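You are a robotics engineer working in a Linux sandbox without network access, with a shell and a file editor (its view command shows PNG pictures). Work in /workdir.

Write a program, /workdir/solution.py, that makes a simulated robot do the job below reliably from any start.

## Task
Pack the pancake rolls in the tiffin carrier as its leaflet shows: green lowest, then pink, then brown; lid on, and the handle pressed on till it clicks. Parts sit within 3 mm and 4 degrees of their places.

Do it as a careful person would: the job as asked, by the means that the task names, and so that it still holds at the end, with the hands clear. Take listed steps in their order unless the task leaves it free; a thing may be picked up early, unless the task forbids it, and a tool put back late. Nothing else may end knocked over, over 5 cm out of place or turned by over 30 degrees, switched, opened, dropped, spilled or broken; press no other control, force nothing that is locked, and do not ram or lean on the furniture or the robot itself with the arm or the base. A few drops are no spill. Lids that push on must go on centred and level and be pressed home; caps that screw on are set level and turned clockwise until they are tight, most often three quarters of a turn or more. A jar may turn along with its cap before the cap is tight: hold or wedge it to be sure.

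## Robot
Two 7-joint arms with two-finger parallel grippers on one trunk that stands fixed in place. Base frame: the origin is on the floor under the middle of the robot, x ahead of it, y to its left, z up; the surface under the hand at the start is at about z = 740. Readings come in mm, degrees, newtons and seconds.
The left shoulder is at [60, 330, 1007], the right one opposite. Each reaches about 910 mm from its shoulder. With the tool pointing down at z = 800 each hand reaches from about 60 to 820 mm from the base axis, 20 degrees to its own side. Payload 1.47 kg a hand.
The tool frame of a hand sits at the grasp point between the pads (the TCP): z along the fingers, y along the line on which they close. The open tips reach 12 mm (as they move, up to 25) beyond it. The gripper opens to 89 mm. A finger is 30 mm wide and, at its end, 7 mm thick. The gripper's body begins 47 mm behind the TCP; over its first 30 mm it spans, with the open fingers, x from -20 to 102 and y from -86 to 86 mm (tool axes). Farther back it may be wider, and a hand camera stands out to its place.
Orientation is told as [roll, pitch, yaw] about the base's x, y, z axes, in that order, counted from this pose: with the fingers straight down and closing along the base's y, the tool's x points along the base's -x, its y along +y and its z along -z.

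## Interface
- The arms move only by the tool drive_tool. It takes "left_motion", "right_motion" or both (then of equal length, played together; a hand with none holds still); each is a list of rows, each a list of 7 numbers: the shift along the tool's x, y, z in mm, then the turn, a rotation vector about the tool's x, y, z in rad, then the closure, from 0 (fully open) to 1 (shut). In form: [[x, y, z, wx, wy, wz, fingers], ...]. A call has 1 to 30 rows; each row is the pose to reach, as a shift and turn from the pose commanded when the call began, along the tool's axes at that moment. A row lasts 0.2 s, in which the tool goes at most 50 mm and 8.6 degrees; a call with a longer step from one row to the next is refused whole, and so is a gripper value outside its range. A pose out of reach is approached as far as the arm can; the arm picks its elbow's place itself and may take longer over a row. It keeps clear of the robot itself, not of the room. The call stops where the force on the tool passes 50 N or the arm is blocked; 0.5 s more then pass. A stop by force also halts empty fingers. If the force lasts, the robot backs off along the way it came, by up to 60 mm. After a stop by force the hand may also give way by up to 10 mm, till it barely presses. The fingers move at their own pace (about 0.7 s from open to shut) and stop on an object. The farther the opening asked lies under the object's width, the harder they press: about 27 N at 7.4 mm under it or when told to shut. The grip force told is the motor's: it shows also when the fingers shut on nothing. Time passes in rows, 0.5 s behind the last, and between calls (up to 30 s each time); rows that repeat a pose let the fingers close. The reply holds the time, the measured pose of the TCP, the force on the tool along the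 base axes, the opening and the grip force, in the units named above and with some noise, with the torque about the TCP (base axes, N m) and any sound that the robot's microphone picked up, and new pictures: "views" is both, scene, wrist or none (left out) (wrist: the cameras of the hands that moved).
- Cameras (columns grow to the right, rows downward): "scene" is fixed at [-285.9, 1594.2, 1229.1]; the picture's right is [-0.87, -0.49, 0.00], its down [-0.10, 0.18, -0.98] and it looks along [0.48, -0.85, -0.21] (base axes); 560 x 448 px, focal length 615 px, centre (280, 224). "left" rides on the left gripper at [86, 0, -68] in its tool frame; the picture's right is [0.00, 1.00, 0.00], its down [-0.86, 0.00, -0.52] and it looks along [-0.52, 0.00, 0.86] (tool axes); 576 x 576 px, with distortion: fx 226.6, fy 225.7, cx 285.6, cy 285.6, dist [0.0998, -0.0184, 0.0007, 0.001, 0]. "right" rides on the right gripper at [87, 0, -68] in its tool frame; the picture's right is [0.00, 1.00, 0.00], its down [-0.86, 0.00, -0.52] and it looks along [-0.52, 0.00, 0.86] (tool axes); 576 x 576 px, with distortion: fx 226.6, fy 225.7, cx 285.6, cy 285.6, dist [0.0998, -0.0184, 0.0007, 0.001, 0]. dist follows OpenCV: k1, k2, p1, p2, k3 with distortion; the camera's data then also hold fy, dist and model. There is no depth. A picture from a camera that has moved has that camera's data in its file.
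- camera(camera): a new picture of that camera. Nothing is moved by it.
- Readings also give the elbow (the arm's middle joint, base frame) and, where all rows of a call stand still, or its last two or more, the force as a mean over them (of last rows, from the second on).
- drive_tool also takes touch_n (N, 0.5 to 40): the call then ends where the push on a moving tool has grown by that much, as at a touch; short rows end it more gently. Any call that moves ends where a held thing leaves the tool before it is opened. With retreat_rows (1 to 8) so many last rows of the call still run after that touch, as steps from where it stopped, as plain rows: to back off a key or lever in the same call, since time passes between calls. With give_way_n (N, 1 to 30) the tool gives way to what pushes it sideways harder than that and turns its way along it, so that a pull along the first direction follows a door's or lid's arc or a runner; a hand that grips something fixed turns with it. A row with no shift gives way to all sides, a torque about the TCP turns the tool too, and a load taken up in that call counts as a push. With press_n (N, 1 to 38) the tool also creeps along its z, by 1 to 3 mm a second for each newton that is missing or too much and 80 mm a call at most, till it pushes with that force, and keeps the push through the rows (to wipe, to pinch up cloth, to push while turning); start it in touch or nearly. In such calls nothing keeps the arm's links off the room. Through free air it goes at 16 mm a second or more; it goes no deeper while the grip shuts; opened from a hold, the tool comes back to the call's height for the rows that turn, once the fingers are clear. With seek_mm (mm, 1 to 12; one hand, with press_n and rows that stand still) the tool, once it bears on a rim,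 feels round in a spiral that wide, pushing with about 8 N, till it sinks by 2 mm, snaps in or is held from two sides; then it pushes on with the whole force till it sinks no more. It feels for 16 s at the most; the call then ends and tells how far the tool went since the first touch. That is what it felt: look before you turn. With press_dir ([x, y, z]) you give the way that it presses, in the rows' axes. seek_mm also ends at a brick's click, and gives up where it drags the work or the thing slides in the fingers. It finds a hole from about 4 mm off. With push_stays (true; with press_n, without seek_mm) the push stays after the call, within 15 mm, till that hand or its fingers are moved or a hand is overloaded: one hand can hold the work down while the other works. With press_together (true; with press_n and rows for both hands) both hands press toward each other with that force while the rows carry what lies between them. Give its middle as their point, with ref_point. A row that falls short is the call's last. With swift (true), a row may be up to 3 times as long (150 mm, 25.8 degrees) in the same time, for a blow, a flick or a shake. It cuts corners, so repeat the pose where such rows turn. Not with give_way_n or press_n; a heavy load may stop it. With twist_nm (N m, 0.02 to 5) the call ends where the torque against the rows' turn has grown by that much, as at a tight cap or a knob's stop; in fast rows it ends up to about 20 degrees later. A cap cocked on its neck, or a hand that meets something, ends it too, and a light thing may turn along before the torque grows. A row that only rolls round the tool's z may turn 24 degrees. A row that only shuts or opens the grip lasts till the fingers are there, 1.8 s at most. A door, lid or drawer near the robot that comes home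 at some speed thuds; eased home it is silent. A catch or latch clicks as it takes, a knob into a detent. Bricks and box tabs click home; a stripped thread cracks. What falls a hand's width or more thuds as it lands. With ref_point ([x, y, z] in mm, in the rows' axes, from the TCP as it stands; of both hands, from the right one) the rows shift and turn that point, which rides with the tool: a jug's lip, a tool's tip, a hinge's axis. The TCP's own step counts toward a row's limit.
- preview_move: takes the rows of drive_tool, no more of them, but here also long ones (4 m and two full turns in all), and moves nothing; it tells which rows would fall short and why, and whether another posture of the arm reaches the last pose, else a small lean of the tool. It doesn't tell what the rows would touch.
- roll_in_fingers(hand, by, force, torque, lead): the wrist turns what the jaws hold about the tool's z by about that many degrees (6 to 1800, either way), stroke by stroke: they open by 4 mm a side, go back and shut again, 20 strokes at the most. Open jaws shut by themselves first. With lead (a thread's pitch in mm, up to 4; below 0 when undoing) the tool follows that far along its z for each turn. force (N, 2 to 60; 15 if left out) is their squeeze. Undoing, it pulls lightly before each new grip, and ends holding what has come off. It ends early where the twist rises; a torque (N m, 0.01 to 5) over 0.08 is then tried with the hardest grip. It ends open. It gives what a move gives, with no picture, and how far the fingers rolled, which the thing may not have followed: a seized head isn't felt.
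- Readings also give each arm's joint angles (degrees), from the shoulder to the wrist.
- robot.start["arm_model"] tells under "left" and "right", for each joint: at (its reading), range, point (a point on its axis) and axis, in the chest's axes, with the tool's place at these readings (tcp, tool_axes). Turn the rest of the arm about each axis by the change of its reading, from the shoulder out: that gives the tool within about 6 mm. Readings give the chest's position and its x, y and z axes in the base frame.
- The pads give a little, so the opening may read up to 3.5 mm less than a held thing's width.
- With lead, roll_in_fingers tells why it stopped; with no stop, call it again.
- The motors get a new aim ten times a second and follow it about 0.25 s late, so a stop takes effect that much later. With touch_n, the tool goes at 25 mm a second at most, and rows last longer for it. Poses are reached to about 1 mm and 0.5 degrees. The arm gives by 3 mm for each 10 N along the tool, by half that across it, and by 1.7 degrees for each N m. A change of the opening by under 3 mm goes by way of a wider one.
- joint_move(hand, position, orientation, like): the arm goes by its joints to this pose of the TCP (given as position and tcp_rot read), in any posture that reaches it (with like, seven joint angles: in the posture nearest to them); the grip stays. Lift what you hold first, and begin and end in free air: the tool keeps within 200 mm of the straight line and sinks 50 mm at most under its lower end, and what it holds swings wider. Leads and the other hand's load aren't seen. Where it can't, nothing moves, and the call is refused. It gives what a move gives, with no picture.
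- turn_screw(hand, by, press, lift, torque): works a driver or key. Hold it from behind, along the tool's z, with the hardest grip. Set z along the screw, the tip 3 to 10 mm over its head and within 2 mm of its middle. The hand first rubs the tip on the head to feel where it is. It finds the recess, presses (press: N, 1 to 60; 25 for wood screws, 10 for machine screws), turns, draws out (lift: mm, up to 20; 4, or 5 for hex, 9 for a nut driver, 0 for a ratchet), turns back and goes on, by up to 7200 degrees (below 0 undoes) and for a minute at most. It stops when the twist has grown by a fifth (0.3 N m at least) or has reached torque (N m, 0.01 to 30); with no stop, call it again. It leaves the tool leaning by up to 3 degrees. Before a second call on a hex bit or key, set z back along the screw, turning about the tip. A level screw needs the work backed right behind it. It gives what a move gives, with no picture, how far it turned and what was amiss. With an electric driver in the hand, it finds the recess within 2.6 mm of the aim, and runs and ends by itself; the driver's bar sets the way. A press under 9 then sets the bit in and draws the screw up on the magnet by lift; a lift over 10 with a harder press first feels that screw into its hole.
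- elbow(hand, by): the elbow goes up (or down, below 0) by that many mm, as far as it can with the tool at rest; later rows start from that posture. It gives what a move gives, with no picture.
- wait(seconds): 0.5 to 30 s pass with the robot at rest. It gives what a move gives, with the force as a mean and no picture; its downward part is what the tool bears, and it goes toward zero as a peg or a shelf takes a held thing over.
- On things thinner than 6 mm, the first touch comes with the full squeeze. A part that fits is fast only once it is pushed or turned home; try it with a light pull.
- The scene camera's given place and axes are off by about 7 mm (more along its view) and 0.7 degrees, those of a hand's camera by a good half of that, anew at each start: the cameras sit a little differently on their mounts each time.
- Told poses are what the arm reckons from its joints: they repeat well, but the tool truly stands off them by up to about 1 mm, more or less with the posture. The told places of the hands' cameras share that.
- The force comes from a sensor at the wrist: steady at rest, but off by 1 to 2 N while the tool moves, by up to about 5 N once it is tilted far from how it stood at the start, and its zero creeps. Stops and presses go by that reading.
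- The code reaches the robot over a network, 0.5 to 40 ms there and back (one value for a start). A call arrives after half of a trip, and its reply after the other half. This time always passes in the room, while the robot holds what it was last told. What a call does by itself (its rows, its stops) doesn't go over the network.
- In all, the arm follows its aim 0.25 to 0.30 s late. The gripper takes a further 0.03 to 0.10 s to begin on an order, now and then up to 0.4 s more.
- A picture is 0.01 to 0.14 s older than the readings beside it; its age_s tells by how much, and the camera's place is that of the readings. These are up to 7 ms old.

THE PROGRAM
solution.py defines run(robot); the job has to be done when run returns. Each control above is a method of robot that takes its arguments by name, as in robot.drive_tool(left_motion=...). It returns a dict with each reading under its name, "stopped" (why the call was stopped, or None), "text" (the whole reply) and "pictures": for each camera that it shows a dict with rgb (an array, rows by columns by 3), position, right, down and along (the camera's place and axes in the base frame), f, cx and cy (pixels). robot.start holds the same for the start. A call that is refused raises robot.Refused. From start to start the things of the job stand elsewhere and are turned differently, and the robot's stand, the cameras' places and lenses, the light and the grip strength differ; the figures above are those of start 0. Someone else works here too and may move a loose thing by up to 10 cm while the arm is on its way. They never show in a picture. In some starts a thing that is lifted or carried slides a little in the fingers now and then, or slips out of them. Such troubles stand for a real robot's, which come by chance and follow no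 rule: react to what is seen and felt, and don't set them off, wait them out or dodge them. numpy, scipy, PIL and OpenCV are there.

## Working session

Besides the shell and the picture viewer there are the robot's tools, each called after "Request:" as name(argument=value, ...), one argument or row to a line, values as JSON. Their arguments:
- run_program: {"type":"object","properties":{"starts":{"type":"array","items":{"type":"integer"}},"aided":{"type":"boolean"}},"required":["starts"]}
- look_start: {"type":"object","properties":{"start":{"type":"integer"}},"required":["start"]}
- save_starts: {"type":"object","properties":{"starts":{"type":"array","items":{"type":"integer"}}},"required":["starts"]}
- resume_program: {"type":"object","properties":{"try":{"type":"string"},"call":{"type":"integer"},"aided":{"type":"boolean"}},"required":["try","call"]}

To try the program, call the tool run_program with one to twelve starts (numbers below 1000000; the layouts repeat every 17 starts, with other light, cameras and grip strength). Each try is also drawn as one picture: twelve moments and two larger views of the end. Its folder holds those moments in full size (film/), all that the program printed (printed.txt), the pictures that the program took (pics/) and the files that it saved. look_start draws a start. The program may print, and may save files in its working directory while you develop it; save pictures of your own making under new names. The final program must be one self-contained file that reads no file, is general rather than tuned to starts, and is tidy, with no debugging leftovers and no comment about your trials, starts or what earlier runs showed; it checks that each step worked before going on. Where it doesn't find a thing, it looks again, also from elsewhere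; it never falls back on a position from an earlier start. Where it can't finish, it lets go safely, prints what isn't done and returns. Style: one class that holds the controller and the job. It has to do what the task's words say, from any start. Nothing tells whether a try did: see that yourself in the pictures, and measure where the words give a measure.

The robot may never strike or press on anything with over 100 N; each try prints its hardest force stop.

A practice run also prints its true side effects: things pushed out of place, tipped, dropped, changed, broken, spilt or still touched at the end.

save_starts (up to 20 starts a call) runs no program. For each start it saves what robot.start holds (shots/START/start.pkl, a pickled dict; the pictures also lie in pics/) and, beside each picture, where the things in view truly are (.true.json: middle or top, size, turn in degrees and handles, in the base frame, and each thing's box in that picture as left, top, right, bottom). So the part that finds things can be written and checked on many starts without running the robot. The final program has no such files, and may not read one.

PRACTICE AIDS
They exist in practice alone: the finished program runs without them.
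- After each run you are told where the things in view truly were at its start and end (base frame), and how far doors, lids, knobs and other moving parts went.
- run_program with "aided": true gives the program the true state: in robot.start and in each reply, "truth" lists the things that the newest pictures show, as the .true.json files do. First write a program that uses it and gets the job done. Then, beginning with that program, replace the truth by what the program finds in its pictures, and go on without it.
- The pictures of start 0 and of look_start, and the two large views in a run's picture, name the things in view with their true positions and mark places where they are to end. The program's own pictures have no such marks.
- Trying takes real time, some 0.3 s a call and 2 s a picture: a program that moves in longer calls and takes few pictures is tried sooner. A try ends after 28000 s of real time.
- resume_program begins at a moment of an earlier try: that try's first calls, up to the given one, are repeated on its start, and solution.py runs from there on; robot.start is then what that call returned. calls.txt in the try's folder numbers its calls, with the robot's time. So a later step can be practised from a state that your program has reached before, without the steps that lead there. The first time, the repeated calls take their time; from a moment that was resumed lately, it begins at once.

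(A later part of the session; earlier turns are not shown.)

View /workdir/pics/sc0.png

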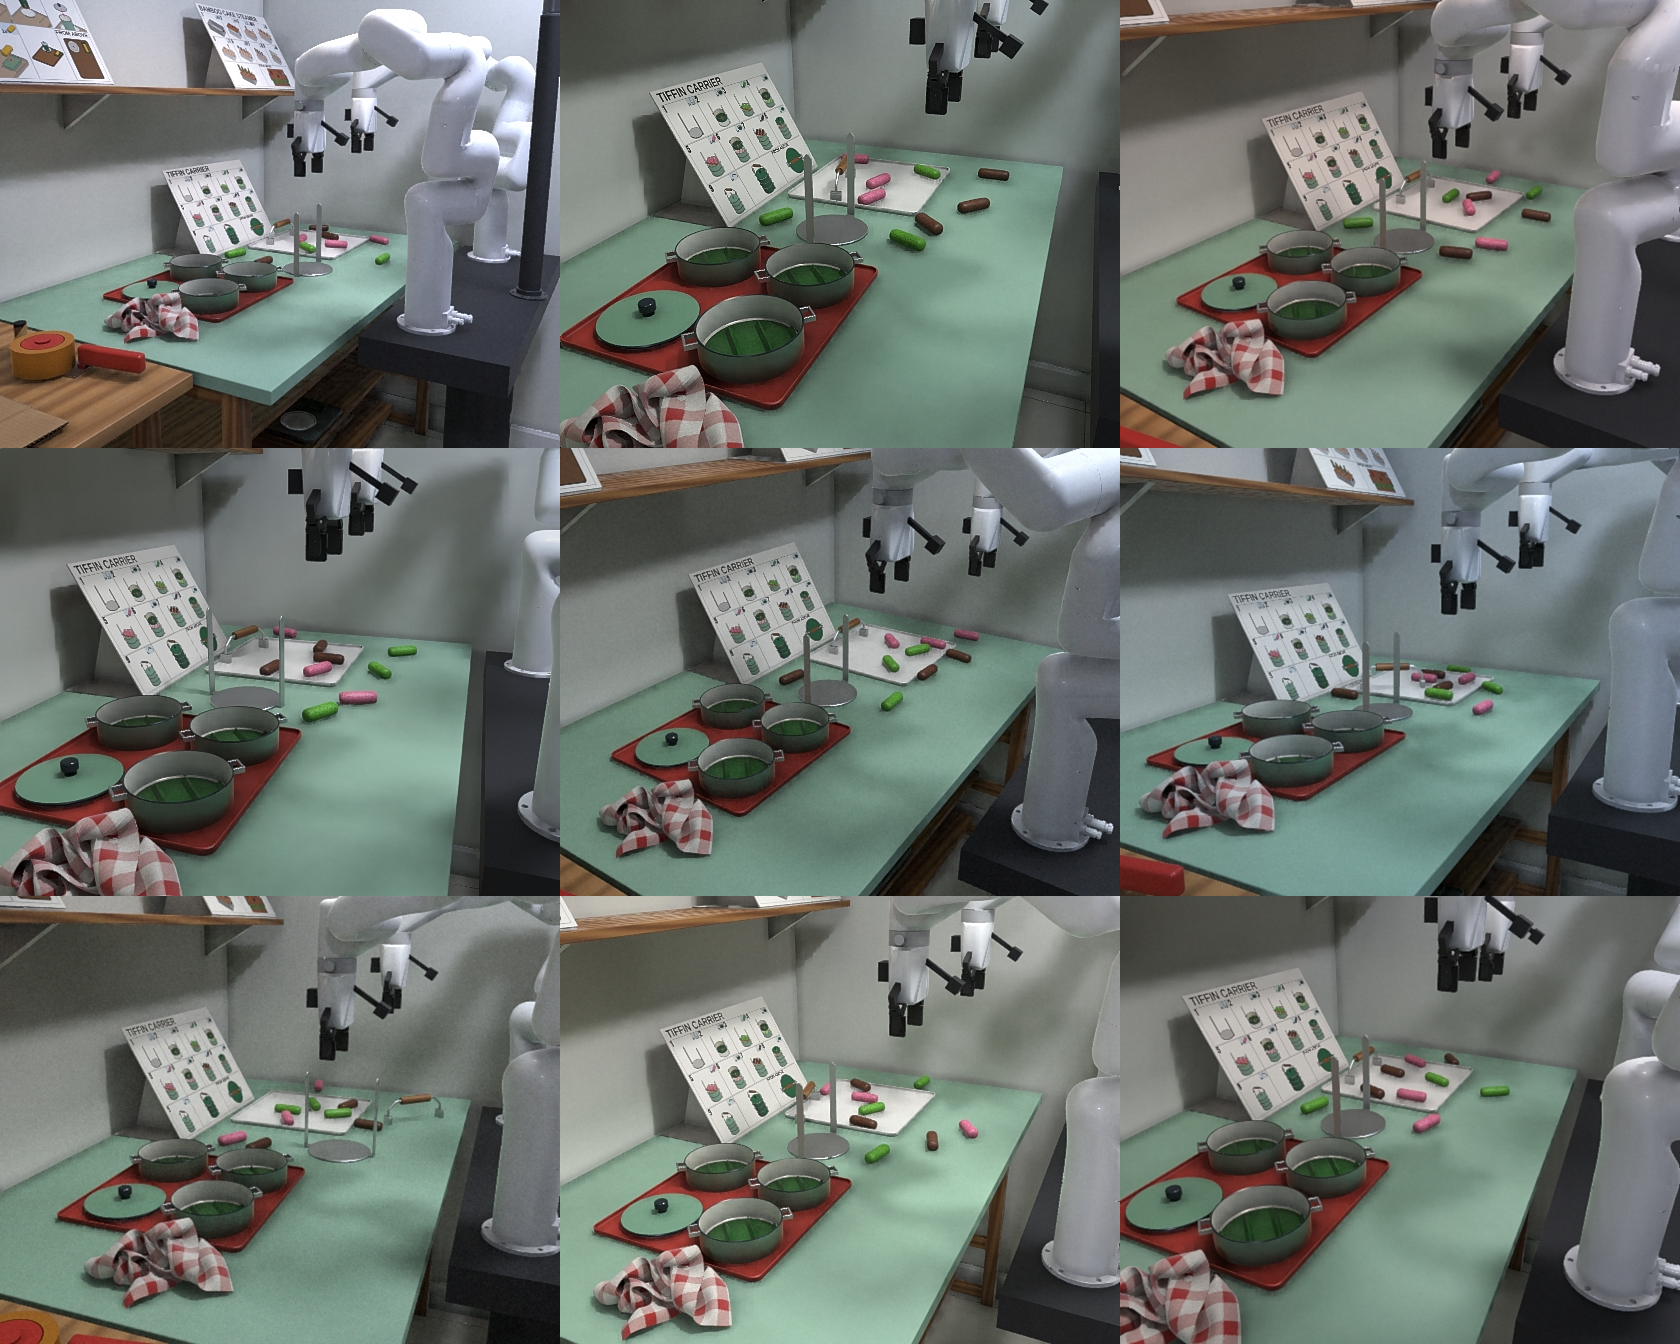

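View /workdir/pics/sc1.png

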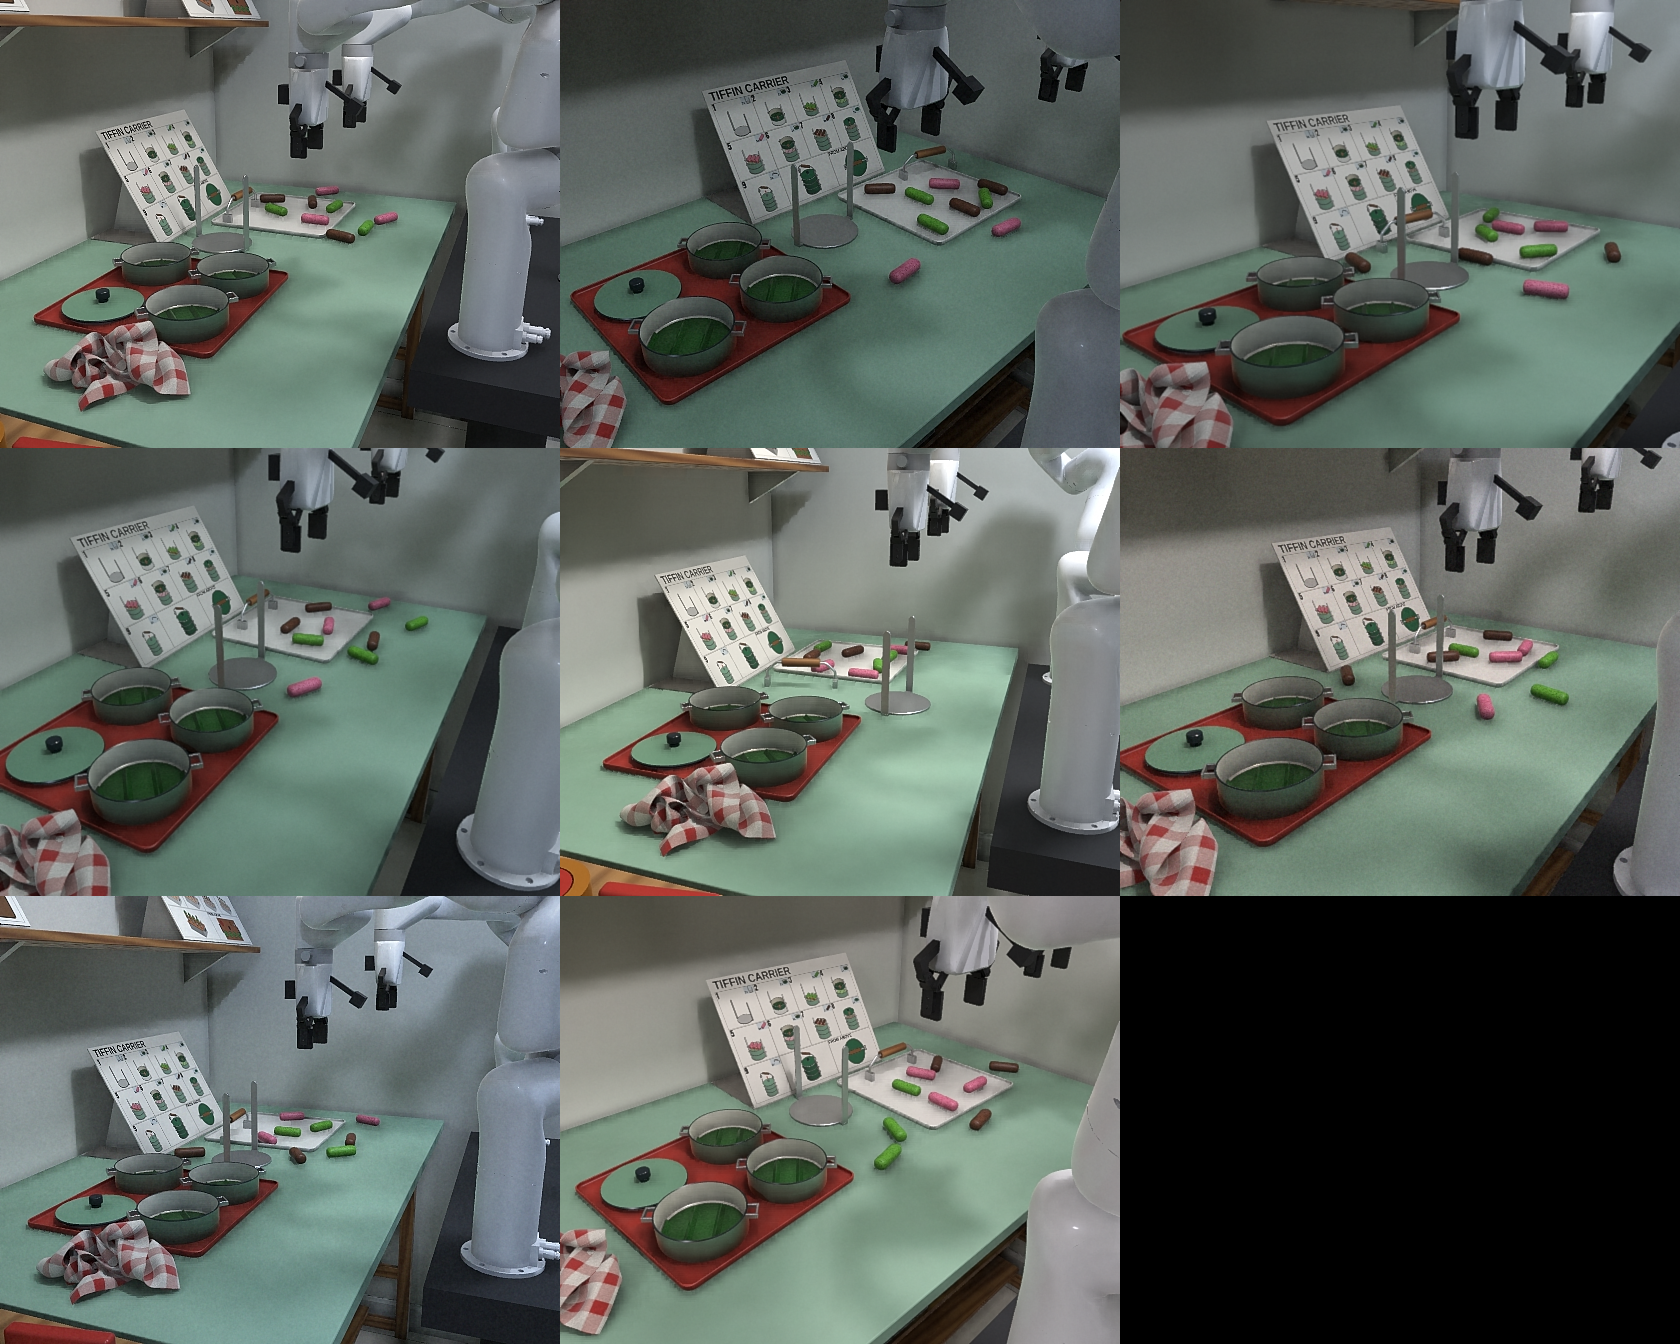

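```bash
cd /workdir; cat > base.py <<'E'
import numpy as np, cv2, pickle
from scipy.spatial.transform import Rotation as Rot
R0=np.diag([-1.,1.,-1.])
def rot(roll=0,pitch=0,yaw=0): return Rot.from_euler('xyz',[roll,pitch,yaw],degrees=True).as_matrix()@R0
class B:
    def __init__(s,robot):
        s.r=robot; s.last=robot.start; s.cmd={}; s.grip={}; s.n=0; s.truth={}
        for h in('left','right'):
            s.cmd[h]=s.pose(h); s.grip[h]=0. if s.last[h+'_grip_force']<1 else 1.
    def pose(s,h): return np.array(s.last[h+'_position'],float),rot(*s.last[h+'_tcp_rot'])
    def move(s,h,p=None,R=None,g=None,step=45,astep=8,hold=0,**kw):
        p0,Q=s.cmd[h]
        p=p0 if p is None else np.array(p,float); R=Q if R is None else R
        if g is not None: s.grip[h]=g
        rv=Rot.from_matrix(Q.T@R).as_rotvec()
        n=int(max(1,np.ceil(np.linalg.norm(p-p0)/step),np.ceil(np.degrees(np.linalg.norm(rv))/astep)))
        P=[(p0+(p-p0)*i/n,Q@Rot.from_rotvec(rv*i/n).as_matrix()) for i in range(1,n+1)]+[(p,R)]*hold
        for k in range(0,len(P),30):
            a,A=s.cmd[h]
            rows=[[*map(float,A.T@(q-a)),*map(float,Rot.from_matrix(A.T@M).as_rotvec()),float(s.grip[h])] for q,M in P[k:k+30]]
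            s.last=s.r.drive_tool(**{h+'_motion':rows},**kw)
            s.cmd[h]=P[k:k+30][-1]
            if s.last['stopped'] or np.linalg.norm(s.pose(h)[0]-s.cmd[h][0])>4 or 'press_n' in kw:
                print('STOP',s.last['stopped'],s.cmd[h][0],s.pose(h)[0]); s.cmd[h]=s.pose(h); break
        return s.last
    def show(s,h,tag=''):
        L=s.last
        print(tag,'t',L['time'],L[h+'_position'],L[h+'_tcp_rot'],'F',L[h+'_ft_force'],'T',L[h+'_ft_torque'],'w',L[h+'_grip_width'],L[h+'_grip_force'],'J',L[h+'_joint angles'],{k:v for k,v in L.items() if not k.startswith(('left','right','chest','time','text','pictures','truth','arm_model')) and v})
    def pic(s,h,name):
        r=s.r.camera(camera=h); p=r['pictures'][h]
        pickle.dump(dict(pic=p,truth=r.get('truth'),pose=s.pose(h) if h!='scene' else None,w=s.last.get(h+'_grip_width')),open(f'{name}.pkl','wb'))
        return r
E
cat base.py > solution.py; cat >> solution.py <<'E'
def run(robot):
    b=B(robot)
    b.move('left',[430,330,1040]); b.show('left')
    h='right'
    for i,(p,a) in enumerate([([720,-100,1080],(0,-50,0)),([800,-170,1030],(0,-55,0)),([800,-30,1030],(0,-55,0)),([770,-170,940],(0,-55,0)),([790,-70,950],(0,-55,0))]):
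        b.move(h,p,rot(*a)); b.show(h); r=b.pic(h,f'leaf{i}')
    print(r['text'])
    b.move(h,[650,-220,950],rot()); b.show(h);b.pic(h,'h0')
    b.move(h,[728,-220,860],rot()); b.show(h);b.pic(h,'h1')
    b.move(h,[728,-220,860],rot(0,0,90)); b.show(h);b.pic(h,'h2')
    b.move(h,[728,-280,850],rot(0,0,90)); b.show(h);b.pic(h,'h3')
    b.move(h,[450,-280,1050],rot(0,0,0)); b.show(h)
    h='left'
    b.move(h,[600,280,900],rot()); b.show(h);b.pic(h,'t0')
    b.move(h,[590,280,830],rot()); b.show(h);b.pic(h,'t1')
    b.move(h,[590,235,830],rot(0,0,-45)); b.show(h);b.pic(h,'t2')
    b.move(h,[530,267,820],rot(0,0,45)); b.show(h);b.pic(h,'t3')
    b.move(h,[717,460,830],rot(0,0,0)); b.show(h);b.pic(h,'l0')
    b.move(h,[600,300,1000],rot(0,0,0)); 
    b.move(h,[520,60,1000],rot(0,0,0)); b.show(h);b.pic(h,'f0')
    b.move(h,[485,139,950],rot(0,0,0)); b.show(h);b.pic(h,'f1')
    b.move(h,[485,139,950],rot(0,0,-90)); b.show(h);b.pic(h,'f2')
    print(b.last['text'])
E
```

```text
(no output)
```

```bash
cd /workdir; cat > geo.py <<'E'
import numpy as np, cv2, pickle
def cam(p):
    R=np.array([p['right'],p['down'],p['along']],float)
    K=np.array([[p['f'],0,p['cx']],[0,p.get('fy',p['f']),p['cy']],[0,0,1.]])
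    return R,np.array(p['position'],float),K,np.array(p.get('dist',[0]*5),float)
def proj(p,X):
    R,c,K,d=cam(p); Y=(np.array(X,float).reshape(-1,3)-c)@R.T
    return cv2.projectPoints(Y,np.zeros(3),np.zeros(3),K,d)[0].reshape(-1,2)
def ray(p,uv):
    R,c,K,d=cam(p); n=cv2.undistortPointsIter(np.array(uv,float).reshape(-1,1,2),K,d,None,None,(3,50,1e-8)).reshape(-1,2)
    return np.c_[n,np.ones(len(n))]@R
def onz(p,uv,z):
    r=ray(p,uv); c=np.array(p['position']); return c+r*((z-c[2])/r[:,2])[:,None]
def tri(obs):
    A=np.zeros((3,3));b=np.zeros(3)
    for p,uv in obs:
        r=ray(p,uv)[0]; r/=np.linalg.norm(r); M=np.eye(3)-np.outer(r,r); A+=M;b+=M@np.array(p['position'])
    return np.linalg.solve(A,b)
def plane(p,o,u,v,w,h,s):
    a,b=np.meshgrid((np.arange(int(w*s))+.5)/s-w/2,(np.arange(int(h*s))+.5)/s-h/2)
    X=np.array(o)+a[...,None]*np.array(u)+b[...,None]*np.array(v)
    uv=proj(p,X).reshape(*a.shape,2).astype(np.float32)
    return cv2.remap(np.ascontiguousarray(p['rgb']),uv[...,0],uv[...,1],cv2.INTER_CUBIC)
E
python3 -c "
from geo import *
d=pickle.load(open('shots/0/start.pkl','rb'))['pictures']
print(onz(d['right'],[[240,362],[375,357]],740), onz(d['left'],[[268,373]],740))
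print(onz(d['scene'],[[205,258],[272,240]],740))
for z in (950,980,1000): print(onz(d['scene'],[[163,171],[243,160]],z))
"
```

```text
[[ 810.73987489 -298.55536081  740.        ]
 [ 789.2739009    39.84589881  740.        ]] [[815.0815361  127.39560277 740.        ]]
[[ 787.64112437  139.12180072  740.        ]
 [ 726.74924791 -159.98044607  740.        ]]
[[1168.15345077 -136.23698336  950.        ]
 [1114.90152887 -590.00303098  950.        ]]
[[1011.85963664   49.76484216  980.        ]
 [ 964.33167625 -355.22663926  980.        ]]
[[ 907.66376056  173.76605917 1000.        ]
 [ 863.9517745  -198.70904478 1000.        ]]
```

```bash
cd /workdir; python3 - <<'E'
s=open('solution.py').read()
a=s.index("[([720,-100"); b=s.index("):",s.index("(0,-55,0))]"))
s=s[:a]+"[([720,-100,1000],(0,-35,0)),([820,-180,980],(0,-35,0)),([820,10,980],(0,-35,0)),([790,-70,900],(0,-35,0)),([790,-200,880],(0,-25,0))]"+s[b:]
open('solution.py','w').write(s)
E
grep -n "720,-100" solution.py
```

```text
37:    for i,(p,a) in enumerate([([720,-100,1000],(0,-35,0)),([820,-180,980],(0,-35,0)),([820,10,980],(0,-35,0)),([790,-70,900],(0,-35,0)),([790,-200,880],(0,-25,0))]):
```

Request:
run_program(
  starts=[0],
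  aided=true,
)

```text
start 0: the program ran to its end; ended at 40 s after 37 calls; force stops 0; side effects: none; picture: runs/003_start0/film.png
truly, at the start (base frame, mm): carrier frame middle [485.0, 60.0, 830.0], turned -86.0 degrees; enamel tin middle [543.0, 280.0, 766.0], turned -135.0 degrees; green pancake roll middle [745.0, 44.0, 752.0], turned 74.0 degrees; green pancake roll middle [579.0, -120.0, 756.0], turned 148.0 degrees; green pancake roll middle [325.0, -117.0, 752.0], turned 90.0 degrees; enamel tin middle [543.0, 460.0, 766.0], turned -135.0 degrees; pink pancake roll middle [518.0, -206.0, 756.0], turned -161.0 degrees; pink pancake roll middle [424.0, -350.0, 752.0], turned -21.0 degrees; pink pancake roll middle [651.0, -218.0, 756.0], turned -77.0 degrees; enamel tin middle [717.0, 280.0, 766.0], turned -135.0 degrees; brown pancake roll middle [687.0, -423.0, 752.0], turned 39.0 degrees; brown pancake roll middle [619.0, 88.0, 752.0], turned -96.0 degrees; brown pancake roll middle [587.0, -305.0, 756.0], turned -20.0 degrees; enamel lid middle [717.0, 460.0, 762.0], turned -90.0 degrees; carrier handle middle [728.0, -220.0, 778.0], turned -90.0 degrees; white parts tray middle [618.0, -220.0, 746.0], turned -90.0 degrees
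truly, at the end (base frame, mm): carrier frame middle [485.0, 60.0, 830.0], turned -86.0 degrees; enamel tin middle [543.0, 280.0, 766.0], turned -135.0 degrees; green pancake roll middle [745.0, 44.0, 752.0], turned 74.0 degrees; green pancake roll middle [579.0, -120.0, 756.0], turned 148.0 degrees; green pancake roll middle [325.0, -117.0, 752.0], turned 90.0 degrees; enamel tin middle [543.0, 460.0, 766.0], turned -135.0 degrees; pink pancake roll middle [518.0, -206.0, 756.0], turned -161.0 degrees; pink pancake roll middle [424.0, -350.0, 752.0], turned -21.0 degrees; pink pancake roll middle [651.0, -218.0, 756.0], turned -77.0 degrees; enamel tin middle [717.0, 280.0, 766.0], turned -135.0 degrees; brown pancake roll middle [687.0, -423.0, 752.0], turned 39.0 degrees; brown pancake roll middle [619.0, 88.0, 752.0], turned -96.0 degrees; brown pancake roll middle [587.0, -305.0, 756.0], turned -20.0 degrees; enamel lid middle [717.0, 460.0, 762.0], turned -90.0 degrees; carrier handle middle [728.0, -220.0, 778.0], turned -90.0 degrees; white parts tray middle [618.0, -220.0, 746.0], turned -90.0 degrees
s so far': 1, 'stopped in row 2 (right hand)': 'the arm was blocked (upper arm on something outside); the commanded pose is now the measured one'}
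 t 23.0 [599.6, 279.3, 900.6] [0.0, 0.1, 0.0] F [-0.6, 0.0, 0.1] T [0.0, -0.08, 0.0] w 88.9 0.0 J [124.0, -52.6, -97.2, 102.0, -53.9, 77.1, -140.7] {'stops so far': 1}
 t 24.8 [590.4, 279.0, 829.7] [0.0, 0.1, 0.0] F [-0.1, 0.2, -0.2] T [-0.03, -0.02, 0.0] w 88.9 0.1 J [124.2, -56.5, -102.9, 107.9, -60.0, 69.8, -137.3] {'stops so far': 1}
 t 26.6 [590.7, 234.1, 830.6] [-0.2, 0.0, -45.1] F [-0.4, 0.2, 0.1] T [-0.04, -0.06, 0.0] w 88.9 0.0 J [128.7, -64.2, -97.8, 105.6, -66.4, 76.3, -175.5] {'stops so far': 1}
 t 29.7 [530.1, 266.6, 819.7] [0.2, -0.1, 45.0] F [0.1, -0.1, 0.3] T [0.01, 0.0, 0.01] w 88.9 0.1 J [116.8, -50.1, -100.6, 122.0, -58.2, 62.9, -87.9] {'stops so far': 1}
 t 32.3 [717.6, 459.0, 830.1] [-0.1, 0.0, -0.1] F [-0.1, 0.1, 0.1] T [-0.02, -0.01, 0.0] w 88.9 0.1 J [134.7, -70.0, -109.6, 64.8, -63.2, 81.9, -165.9] {'stops so far': 1}
 t 35.9 [519.6, 59.1, 999.6] [0.1, 0.1, 0.1] F [-0.1, 0.1, -0.2] T [-0.02, -0.02, 0.0] w 88.9 0.1 J [147.5, -43.7, -91.6, 94.7, -43.9, 85.6, -120.3] {'stops so far': 1}
 t 37.3 [485.2, 138.0, 950.8] [-0.2, 0.0, 0.0] F [0.0, -0.3, 0.6] T [0.05, -0.01, -0.01] w 88.9 0.1 J [124.2, -45.8, -81.5, 115.9, -46.4, 77.8, -121.3] {'stops so far': 1}
 t 39.9 [485.3, 138.2, 950.8] [-0.3, -0.4, -72.0] F [0.2, 0.2, -0.2] T [-0.02, 0.02, 0.01] w 88.9 0.0 J [146.3, -99.9, -54.0, 111.8, -85.8, 126.6, -175.7] {'stops so far': 1}
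time: 39.9
left_position: [485.3, 138.2, 950.8]
left_tcp_rot: [-0.3, -0.4, -72.0]
left_ft_force: [0.2, 0.2, -0.2]
left_ft_torque: [-0.02, 0.02, 0.01]
left_grip_width: 88.9
left_grip_force: 0.0
left_joint angles: [146.3, -99.9, -54.0, 111.8, -85.8, 126.6, -175.7]
left_elbow: [328.0, 458.1, 987.2]
left hand out of reach, approached as far as the arm can: row 10 (row 10: joint 7 at its end (1 is at the shoulder); short by 0.0 mm and 3.0 degrees)
right_position: [667.7, -252.1, 857.2]
right_tcp_rot: [-0.1, 0.1, 29.5]
right_ft_force: [0.2, -0.3, -0.3]
right_ft_torque: [0.04, 0.03, 0.0]
right_grip_width: 88.9
right_grip_force: 0.1
right_joint angles: [-40.3, 85.9, 100.3, 83.2, -87.2, 100.8, -166.0]
right_elbow: [316.1, -479.0, 1037.1]
left joints allow a turn about the tool's z of: [0.0, -350.0]
the right upper arm leant on something, up to 19 N
chest position: [-0.1, 0.1, 1007.0]
chest axes: [[1.0, 0.0, -0.0001], [0.0, 1.0, -0.0001], [0.0001, 0.0001, 1.0]]
stops so far: 1
```

```bash
cd /workdir/runs/003_start0; ls . pics film; cut -c1-420 printed.txt | head -50; cat calls.txt | cut -c1-200 | head -30
```

```text
.:
calls.txt
f0.pkl
f1.pkl
f2.pkl
film
film.png
h0.pkl
h1.pkl
h2.pkl
h3.pkl
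l0.pkl
leaf0.pkl
leaf1.pkl
leaf2.pkl
leaf3.pkl
leaf4.pkl
pics
printed.txt
solution.py
t0.pkl
t1.pkl
t2.pkl
t3.pkl

film:
00_0s.png
01_5s.png
02_5s.png
03_11s.png
04_17s.png
05_17s.png
06_23s.png
07_23s.png
08_30s.png
09_36s.png
10_36s.png
11_40s.png

pics:
000_left.json
000_left.png
000_right.json
000_right.png
000_scene.json
000_scene.png
003_right.json
003_right.png
006_right.json
006_right.png
008_right.json
008_right.png
010_right.json
010_right.png
013_right.json
013_right.png
015_right.json
015_right.png
017_right.json
017_right.png
020_right.json
020_right.png
022_right.json
022_right.png
026_left.json
026_left.png
028_left.json
028_left.png
030_left.json
030_left.png
033_left.json
033_left.png
035_left.json
035_left.png
039_left.json
039_left.png
041_left.json
041_left.png
043_left.json
043_left.png
 t 1.4 [429.2, 330.3, 1040.7] [-0.2, 0.0, -0.1] F [-0.2, -0.2, -0.4] T [0.03, -0.02, 0.0] w 88.9 0.1 J [31.2, -24.1, -26.0, 125.7, -10.4, 76.4, -170.4] {}
 t 3.4 [719.8, -100.3, 1000.2] [0.1, -34.7, -0.3] F [-0.1, -0.2, 0.1] T [0.03, -0.03, 0.02] w 88.9 0.0 J [48.6, 26.5, -32.2, 94.5, 1.5, 30.1, -157.6] {}
 t 5.4 [819.6, -178.8, 980.0] [0.2, -35.0, -0.1] F [0.1, 0.2, -0.3] T [-0.02, -0.01, -0.01] w 88.9 0.1 J [24.6, 40.7, -17.6, 73.0, 5.7, 33.5, -169.2] {}
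STOP None [820.  10. 980.] [8.185e+02 5.000e-01 9.797e+02]
 t 7.3 [818.5, 0.5, 979.7] [0.2, -35.0, -0.1] F [0.1, -0.1, -0.2] T [0.01, -0.01, 0.02] w 88.9 0.1 J [30.6, 68.7, -18.0, 21.8, 1.0, 58.7, -151.6] {}
 t 9.5 [790.5, -72.2, 899.9] [0.2, -35.0, -0.1] F [0.0, -0.3, -0.4] T [0.04, -0.04, 0.03] w 88.9 0.2 J [34.9, 46.9, -19.3, 76.0, -0.6, 26.4, -154.0] {}
 t 10.7 [789.7, -198.5, 881.6] [0.0, -25.2, 0.4] F [-0.2, 0.6, 0.0] T [-0.04, -0.01, -0.03] w 88.9 0.1 J [16.4, 42.8, -7.3, 79.1, 0.1, 33.5, -168.4] {}
taken
 t 12.1 [649.9, -221.9, 949.6] [-0.1, -0.2, 0.1] F [-0.1, -0.1, -0.9] T [0.02, 0.01, 0.0] w 88.9 0.1 J [13.5, 26.0, -3.9, 85.2, 1.6, 68.7, -170.7] {}
 t 14.1 [728.1, -222.8, 861.1] [-0.2, -0.1, 0.1] F [0.1, 0.3, -0.2] T [-0.04, 0.02, 0.01] w 88.9 0.1 J [10.7, 48.3, -2.7, 63.5, 2.0, 68.2, -171.8] {}
 t 16.7 [727.1, -221.0, 859.6] [-0.3, 0.0, 30.9] F [0.2, 0.0, -0.2] T [0.01, 0.04, 0.0] w 88.9 0.1 J [-23.9, 84.2, 98.5, 59.4, -89.6, 100.3, -174.9] {}
STOP None [ 728. -280.  850.] [ 676.6 -252.8  849.8]
 t 18.5 [676.6, -252.8, 849.8] [-0.3, 0.0, 30.9] F [0.0, 0.0, -0.3] T [-0.01, 0.0, 0.0] w 88.9 0.0 J [-39.1, 86.7, 99.9, 81.1, -88.5, 100.3, -168.4] {}
STOP stopped in row 2 (right hand): the arm was blocked (upper arm on something outside); the commanded pose is now the measured one [ 450. -280. 1050.] [ 666.8 -251.7  858.4]
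 t 19.4 [666.8, -251.7, 858.4] [-0.2, 0.1, 29.5] F [-0.1, -0.4, -0.2] T [0.05, -0.02, 0.0] w 88.9 0.2 J [-40.4, 86.0, 100.4, 83.4, -87.3, 100.9, -165.9] {'stopped': 'stopped in row 2 (right hand): the arm was blocked (upper arm on something outside); the commanded pose is now the measured one', 'stops so far': 1, 'stopped in row 2 (right hand)': 'the arm was blocked (upper arm on something outside); the commanded pos
 t 23.0 [599.6, 279.3, 900.6] [0.0, 0.1, 0.0] F [-0.6, 0.0, 0.1] T [0.0, -0.08, 0.0] w 88.9 0.0 J [124.0, -52.6, -97.2, 102.0, -53.9, 77.1, -140.7] {'stops so far': 1}
 t 24.8 [590.4, 279.0, 829.7] [0.0, 0.1, 0.0] F [-0.1, 0.2, -0.2] T [-0.03, -0.02, 0.0] w 88.9 0.1 J [124.2, -56.5, -102.9, 107.9, -60.0, 69.8, -137.3] {'stops so far': 1}
 t 26.6 [590.7, 234.1, 830.6] [-0.2, 0.0, -45.1] F [-0.4, 0.2, 0.1] T [-0.04, -0.06, 0.0] w 88.9 0.0 J [128.7, -64.2, -97.8, 105.6, -66.4, 76.3, -175.5] {'stops so far': 1}
 t 29.7 [530.1, 266.6, 819.7] [0.2, -0.1, 45.0] F [0.1, -0.1, 0.3] T [0.01, 0.0, 0.01] w 88.9 0.1 J [116.8, -50.1, -100.6, 122.0, -58.2, 62.9, -87.9] {'stops so far': 1}
 t 32.3 [717.6, 459.0, 830.1] [-0.1, 0.0, -0.1] F [-0.1, 0.1, 0.1] T [-0.02, -0.01, 0.0] w 88.9 0.1 J [134.7, -70.0, -109.6, 64.8, -63.2, 81.9, -165.9] {'stops so far': 1}
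 t 35.9 [519.6, 59.1, 999.6] [0.1, 0.1, 0.1] F [-0.1, 0.1, -0.2] T [-0.02, -0.02, 0.0] w 88.9 0.1 J [147.5, -43.7, -91.6, 94.7, -43.9, 85.6, -120.3] {'stops so far': 1}
 t 37.3 [485.2, 138.0, 950.8] [-0.2, 0.0, 0.0] F [0.0, -0.3, 0.6] T [0.05, -0.01, -0.01] w 88.9 0.1 J [124.2, -45.8, -81.5, 115.9, -46.4, 77.8, -121.3] {'stops so far': 1}
 t 39.9 [485.3, 138.2, 950.8] [-0.3, -0.4, -72.0] F [0.2, 0.2, -0.2] T [-0.02, 0.02, 0.01] w 88.9 0.0 J [146.3, -99.9, -54.0, 111.8, -85.8, 126.6, -175.7] {'stops so far': 1}
time: 39.9
left_position: [485.3, 138.2, 950.8]
left_tcp_rot: [-0.3, -0.4, -72.0]
left_ft_force: [0.2, 0.2, -0.2]
left_ft_torque: [-0.02, 0.02, 0.01]
left_grip_width: 88.9
left_grip_force: 0.0
left_joint angles: [146.3, -99.9, -54.0, 111.8, -85.8, 126.6, -175.7]
left_elbow: [328.0, 458.1, 987.2]
left hand out of reach, approached as far as the arm can: row 10 (row 10: joint 7 at its end (1 is at the shoulder); short by 0.0 mm and 3.0 degrees)
right_position: [667.7, -252.1, 857.2]
right_tcp_rot: [-0.1, 0.1, 29.5]
right_ft_force: [0.2, -0.3, -0.3]
right_ft_torque: [0.04, 0.03, 0.0]
right_grip_width: 88.9
right_grip_force: 0.1
right_joint angles: [-40.3, 85.9, 100.3, 83.2, -87.2, 100.8, -166.0]
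right_elbow: [316.1, -479.0, 1037.1]
left joints allow a turn about the tool's z of: [0.0, -350.0]
the right upper arm leant on something, up to 19 N
chest position: [-0.1, 0.1, 1007.0]
chest axes: [[1.0, 0.0, -0.0001], [0.0, 1.0, -0.0001], [0.0001, 0.0001, 1.0]]
stops so far: 1
1 1.4 s drive_tool
2 3.4 s drive_tool
3 3.4 s camera
4 5.4 s drive_tool
5 5.4 s camera
6 7.3 s drive_tool
7 7.3 s camera
8 9.5 s drive_tool
9 9.5 s camera
10 10.7 s drive_tool
11 10.8 s camera
12 12.1 s drive_tool
13 12.2 s camera
14 14.1 s drive_tool
15 14.2 s camera
16 16.7 s drive_tool
17 16.7 s camera
18 18.5 s drive_tool
19 18.5 s camera
20 19.4 s drive_tool
21 23.0 s drive_tool
22 23.0 s camera
23 24.8 s drive_tool
24 24.8 s camera
25 26.6 s drive_tool
26 26.6 s camera
27 29.7 s drive_tool
28 29.8 s camera
29 32.3 s drive_tool
30 32.4 s camera
```

View /workdir/runs/003_start0/film.png

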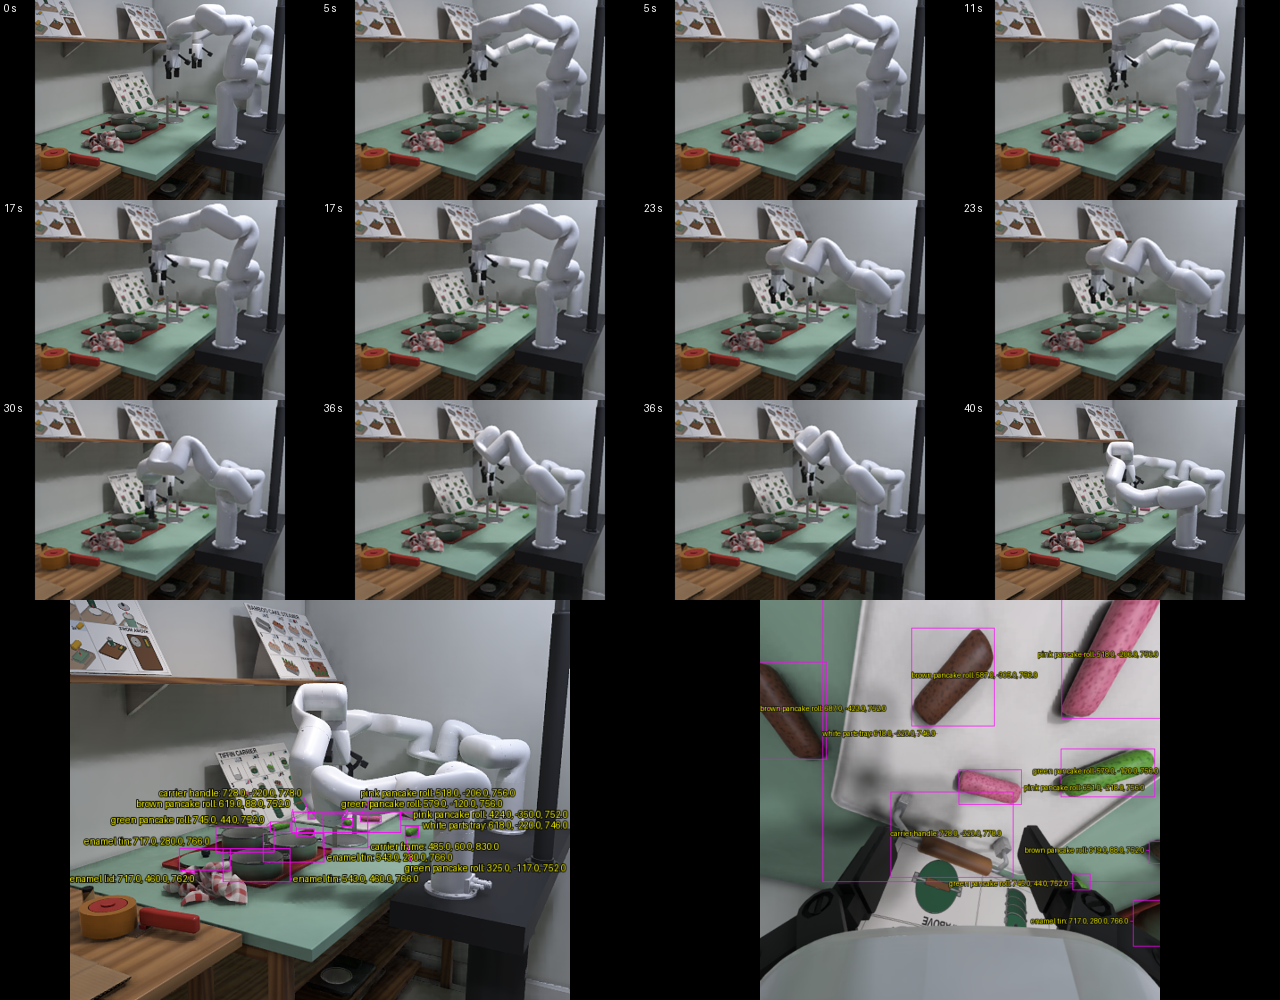

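```bash
cd /workdir; cat > mont.py <<'E'
import sys,pickle,numpy as np,cv2
from PIL import Image
def load(f):
    return pickle.load(open(f,'rb'))['pic']['rgb'] if f.endswith('pkl') else np.array(Image.open(f).convert('RGB'))
def mont(ims,out,cols=2):
    h=max(i.shape[0] for i in ims);w=max(i.shape[1] for i in ims)
    M=np.zeros((h*((len(ims)+cols-1)//cols),w*cols,3),np.uint8)
    for k,i in enumerate(ims):
        if i.ndim==2: i=np.dstack([i]*3)
        M[h*(k//cols):h*(k//cols)+i.shape[0],w*(k%cols):w*(k%cols)+i.shape[1]]=i
    Image.fromarray(M).save(out)
if __name__=='__main__': mont([load(f) for f in sys.argv[3:]],sys.argv[1],int(sys.argv[2]))
E
python3 -c "
from mont import *
mont([cv2.resize(load(f'runs/003_start0/leaf{i}.pkl')[::-1,::-1][100:],None,fx=1.5,fy=1.5,interpolation=cv2.INTER_CUBIC) for i in (1,2,3,4)],'pics/a.png')
"
```

```text
(no output)
```

View /workdir/pics/a.png

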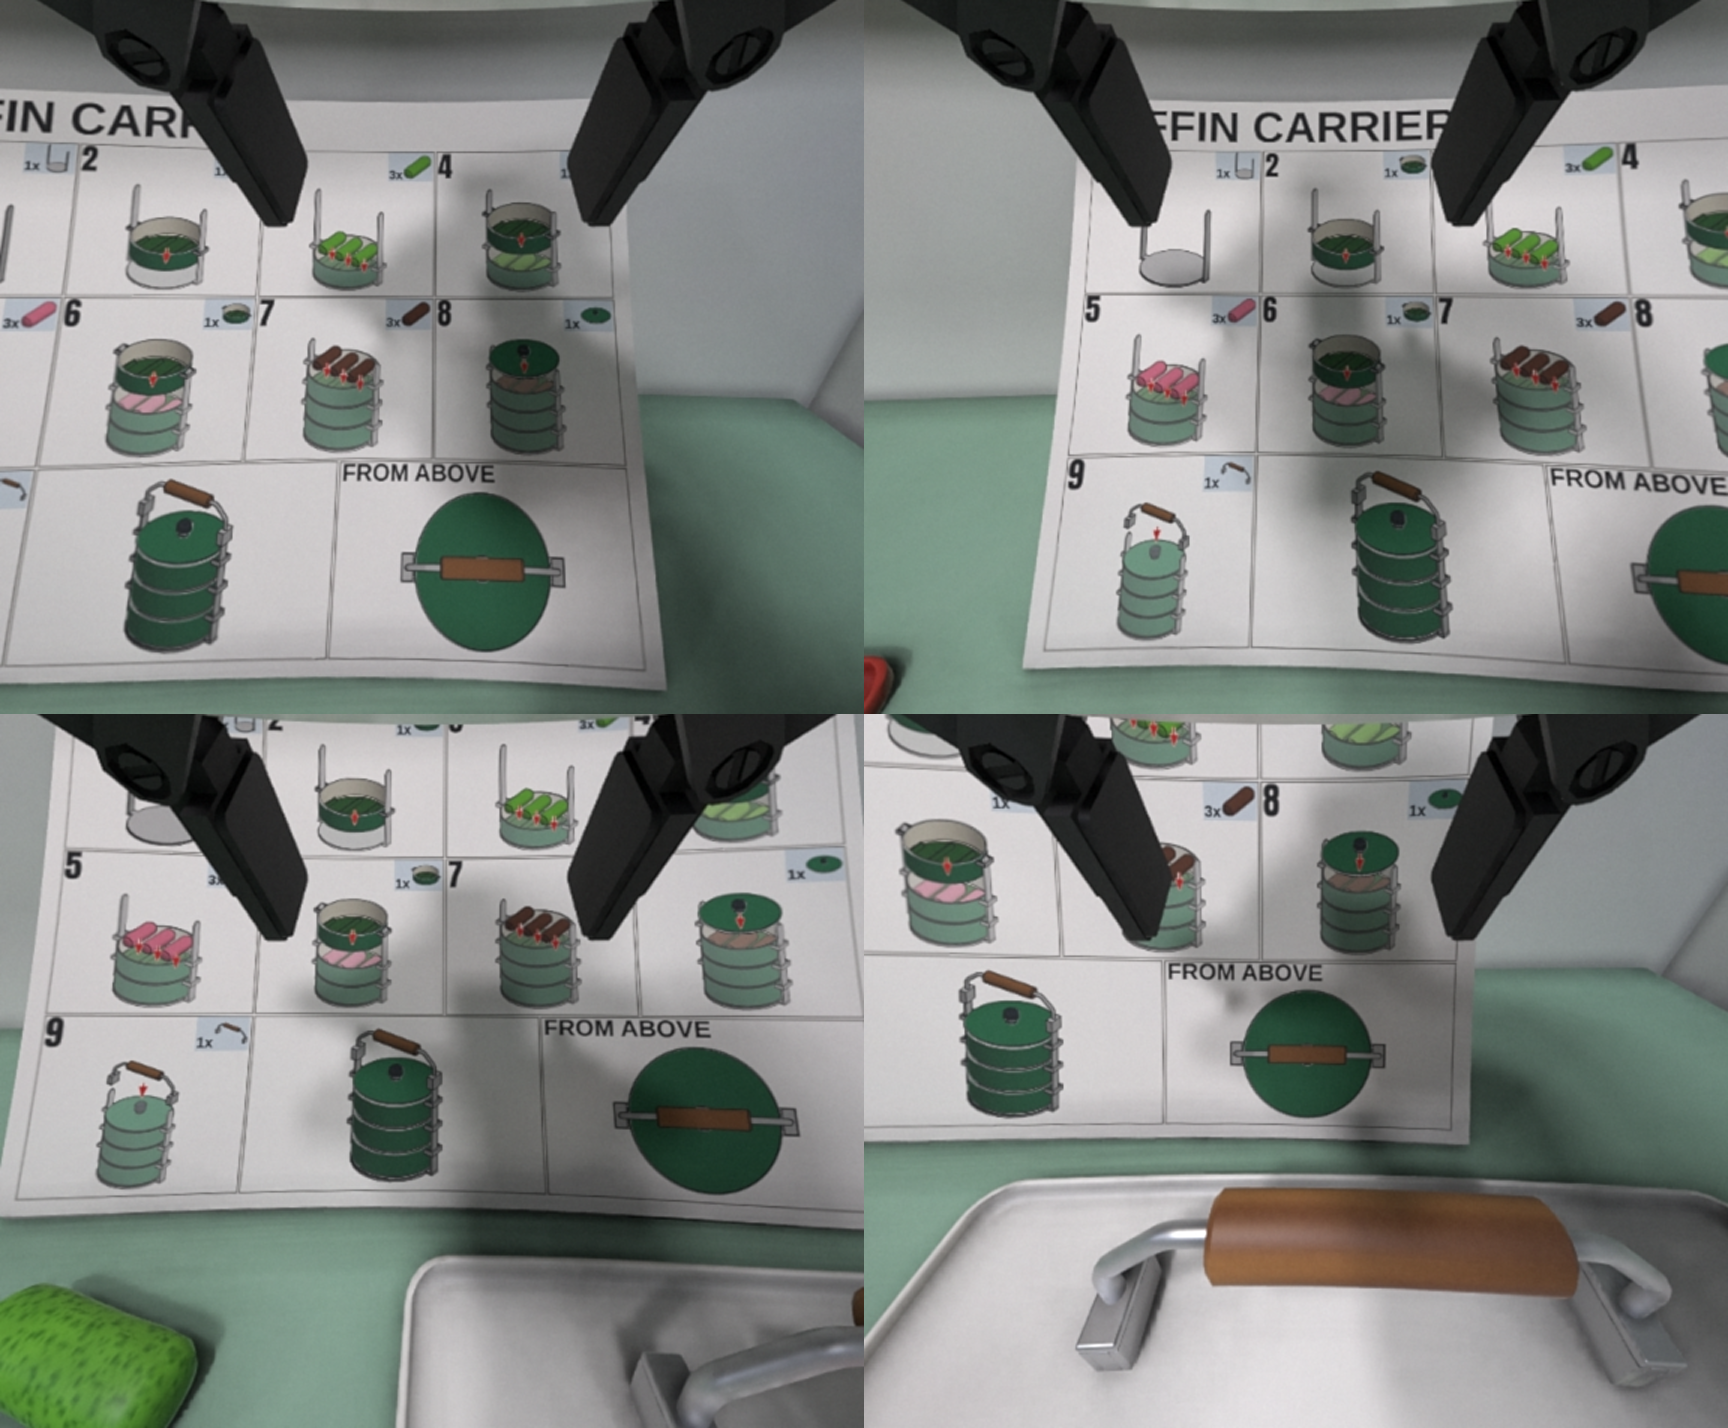

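```bash
cd /workdir; R=runs/003_start0; python3 mont.py pics/a.png 3 $R/t0.pkl $R/t1.pkl $R/t2.pkl $R/t3.pkl $R/l0.pkl $R/f0.pkl $R/f1.pkl $R/f2.pkl $R/h1.pkl
```

```text
(no output)
```

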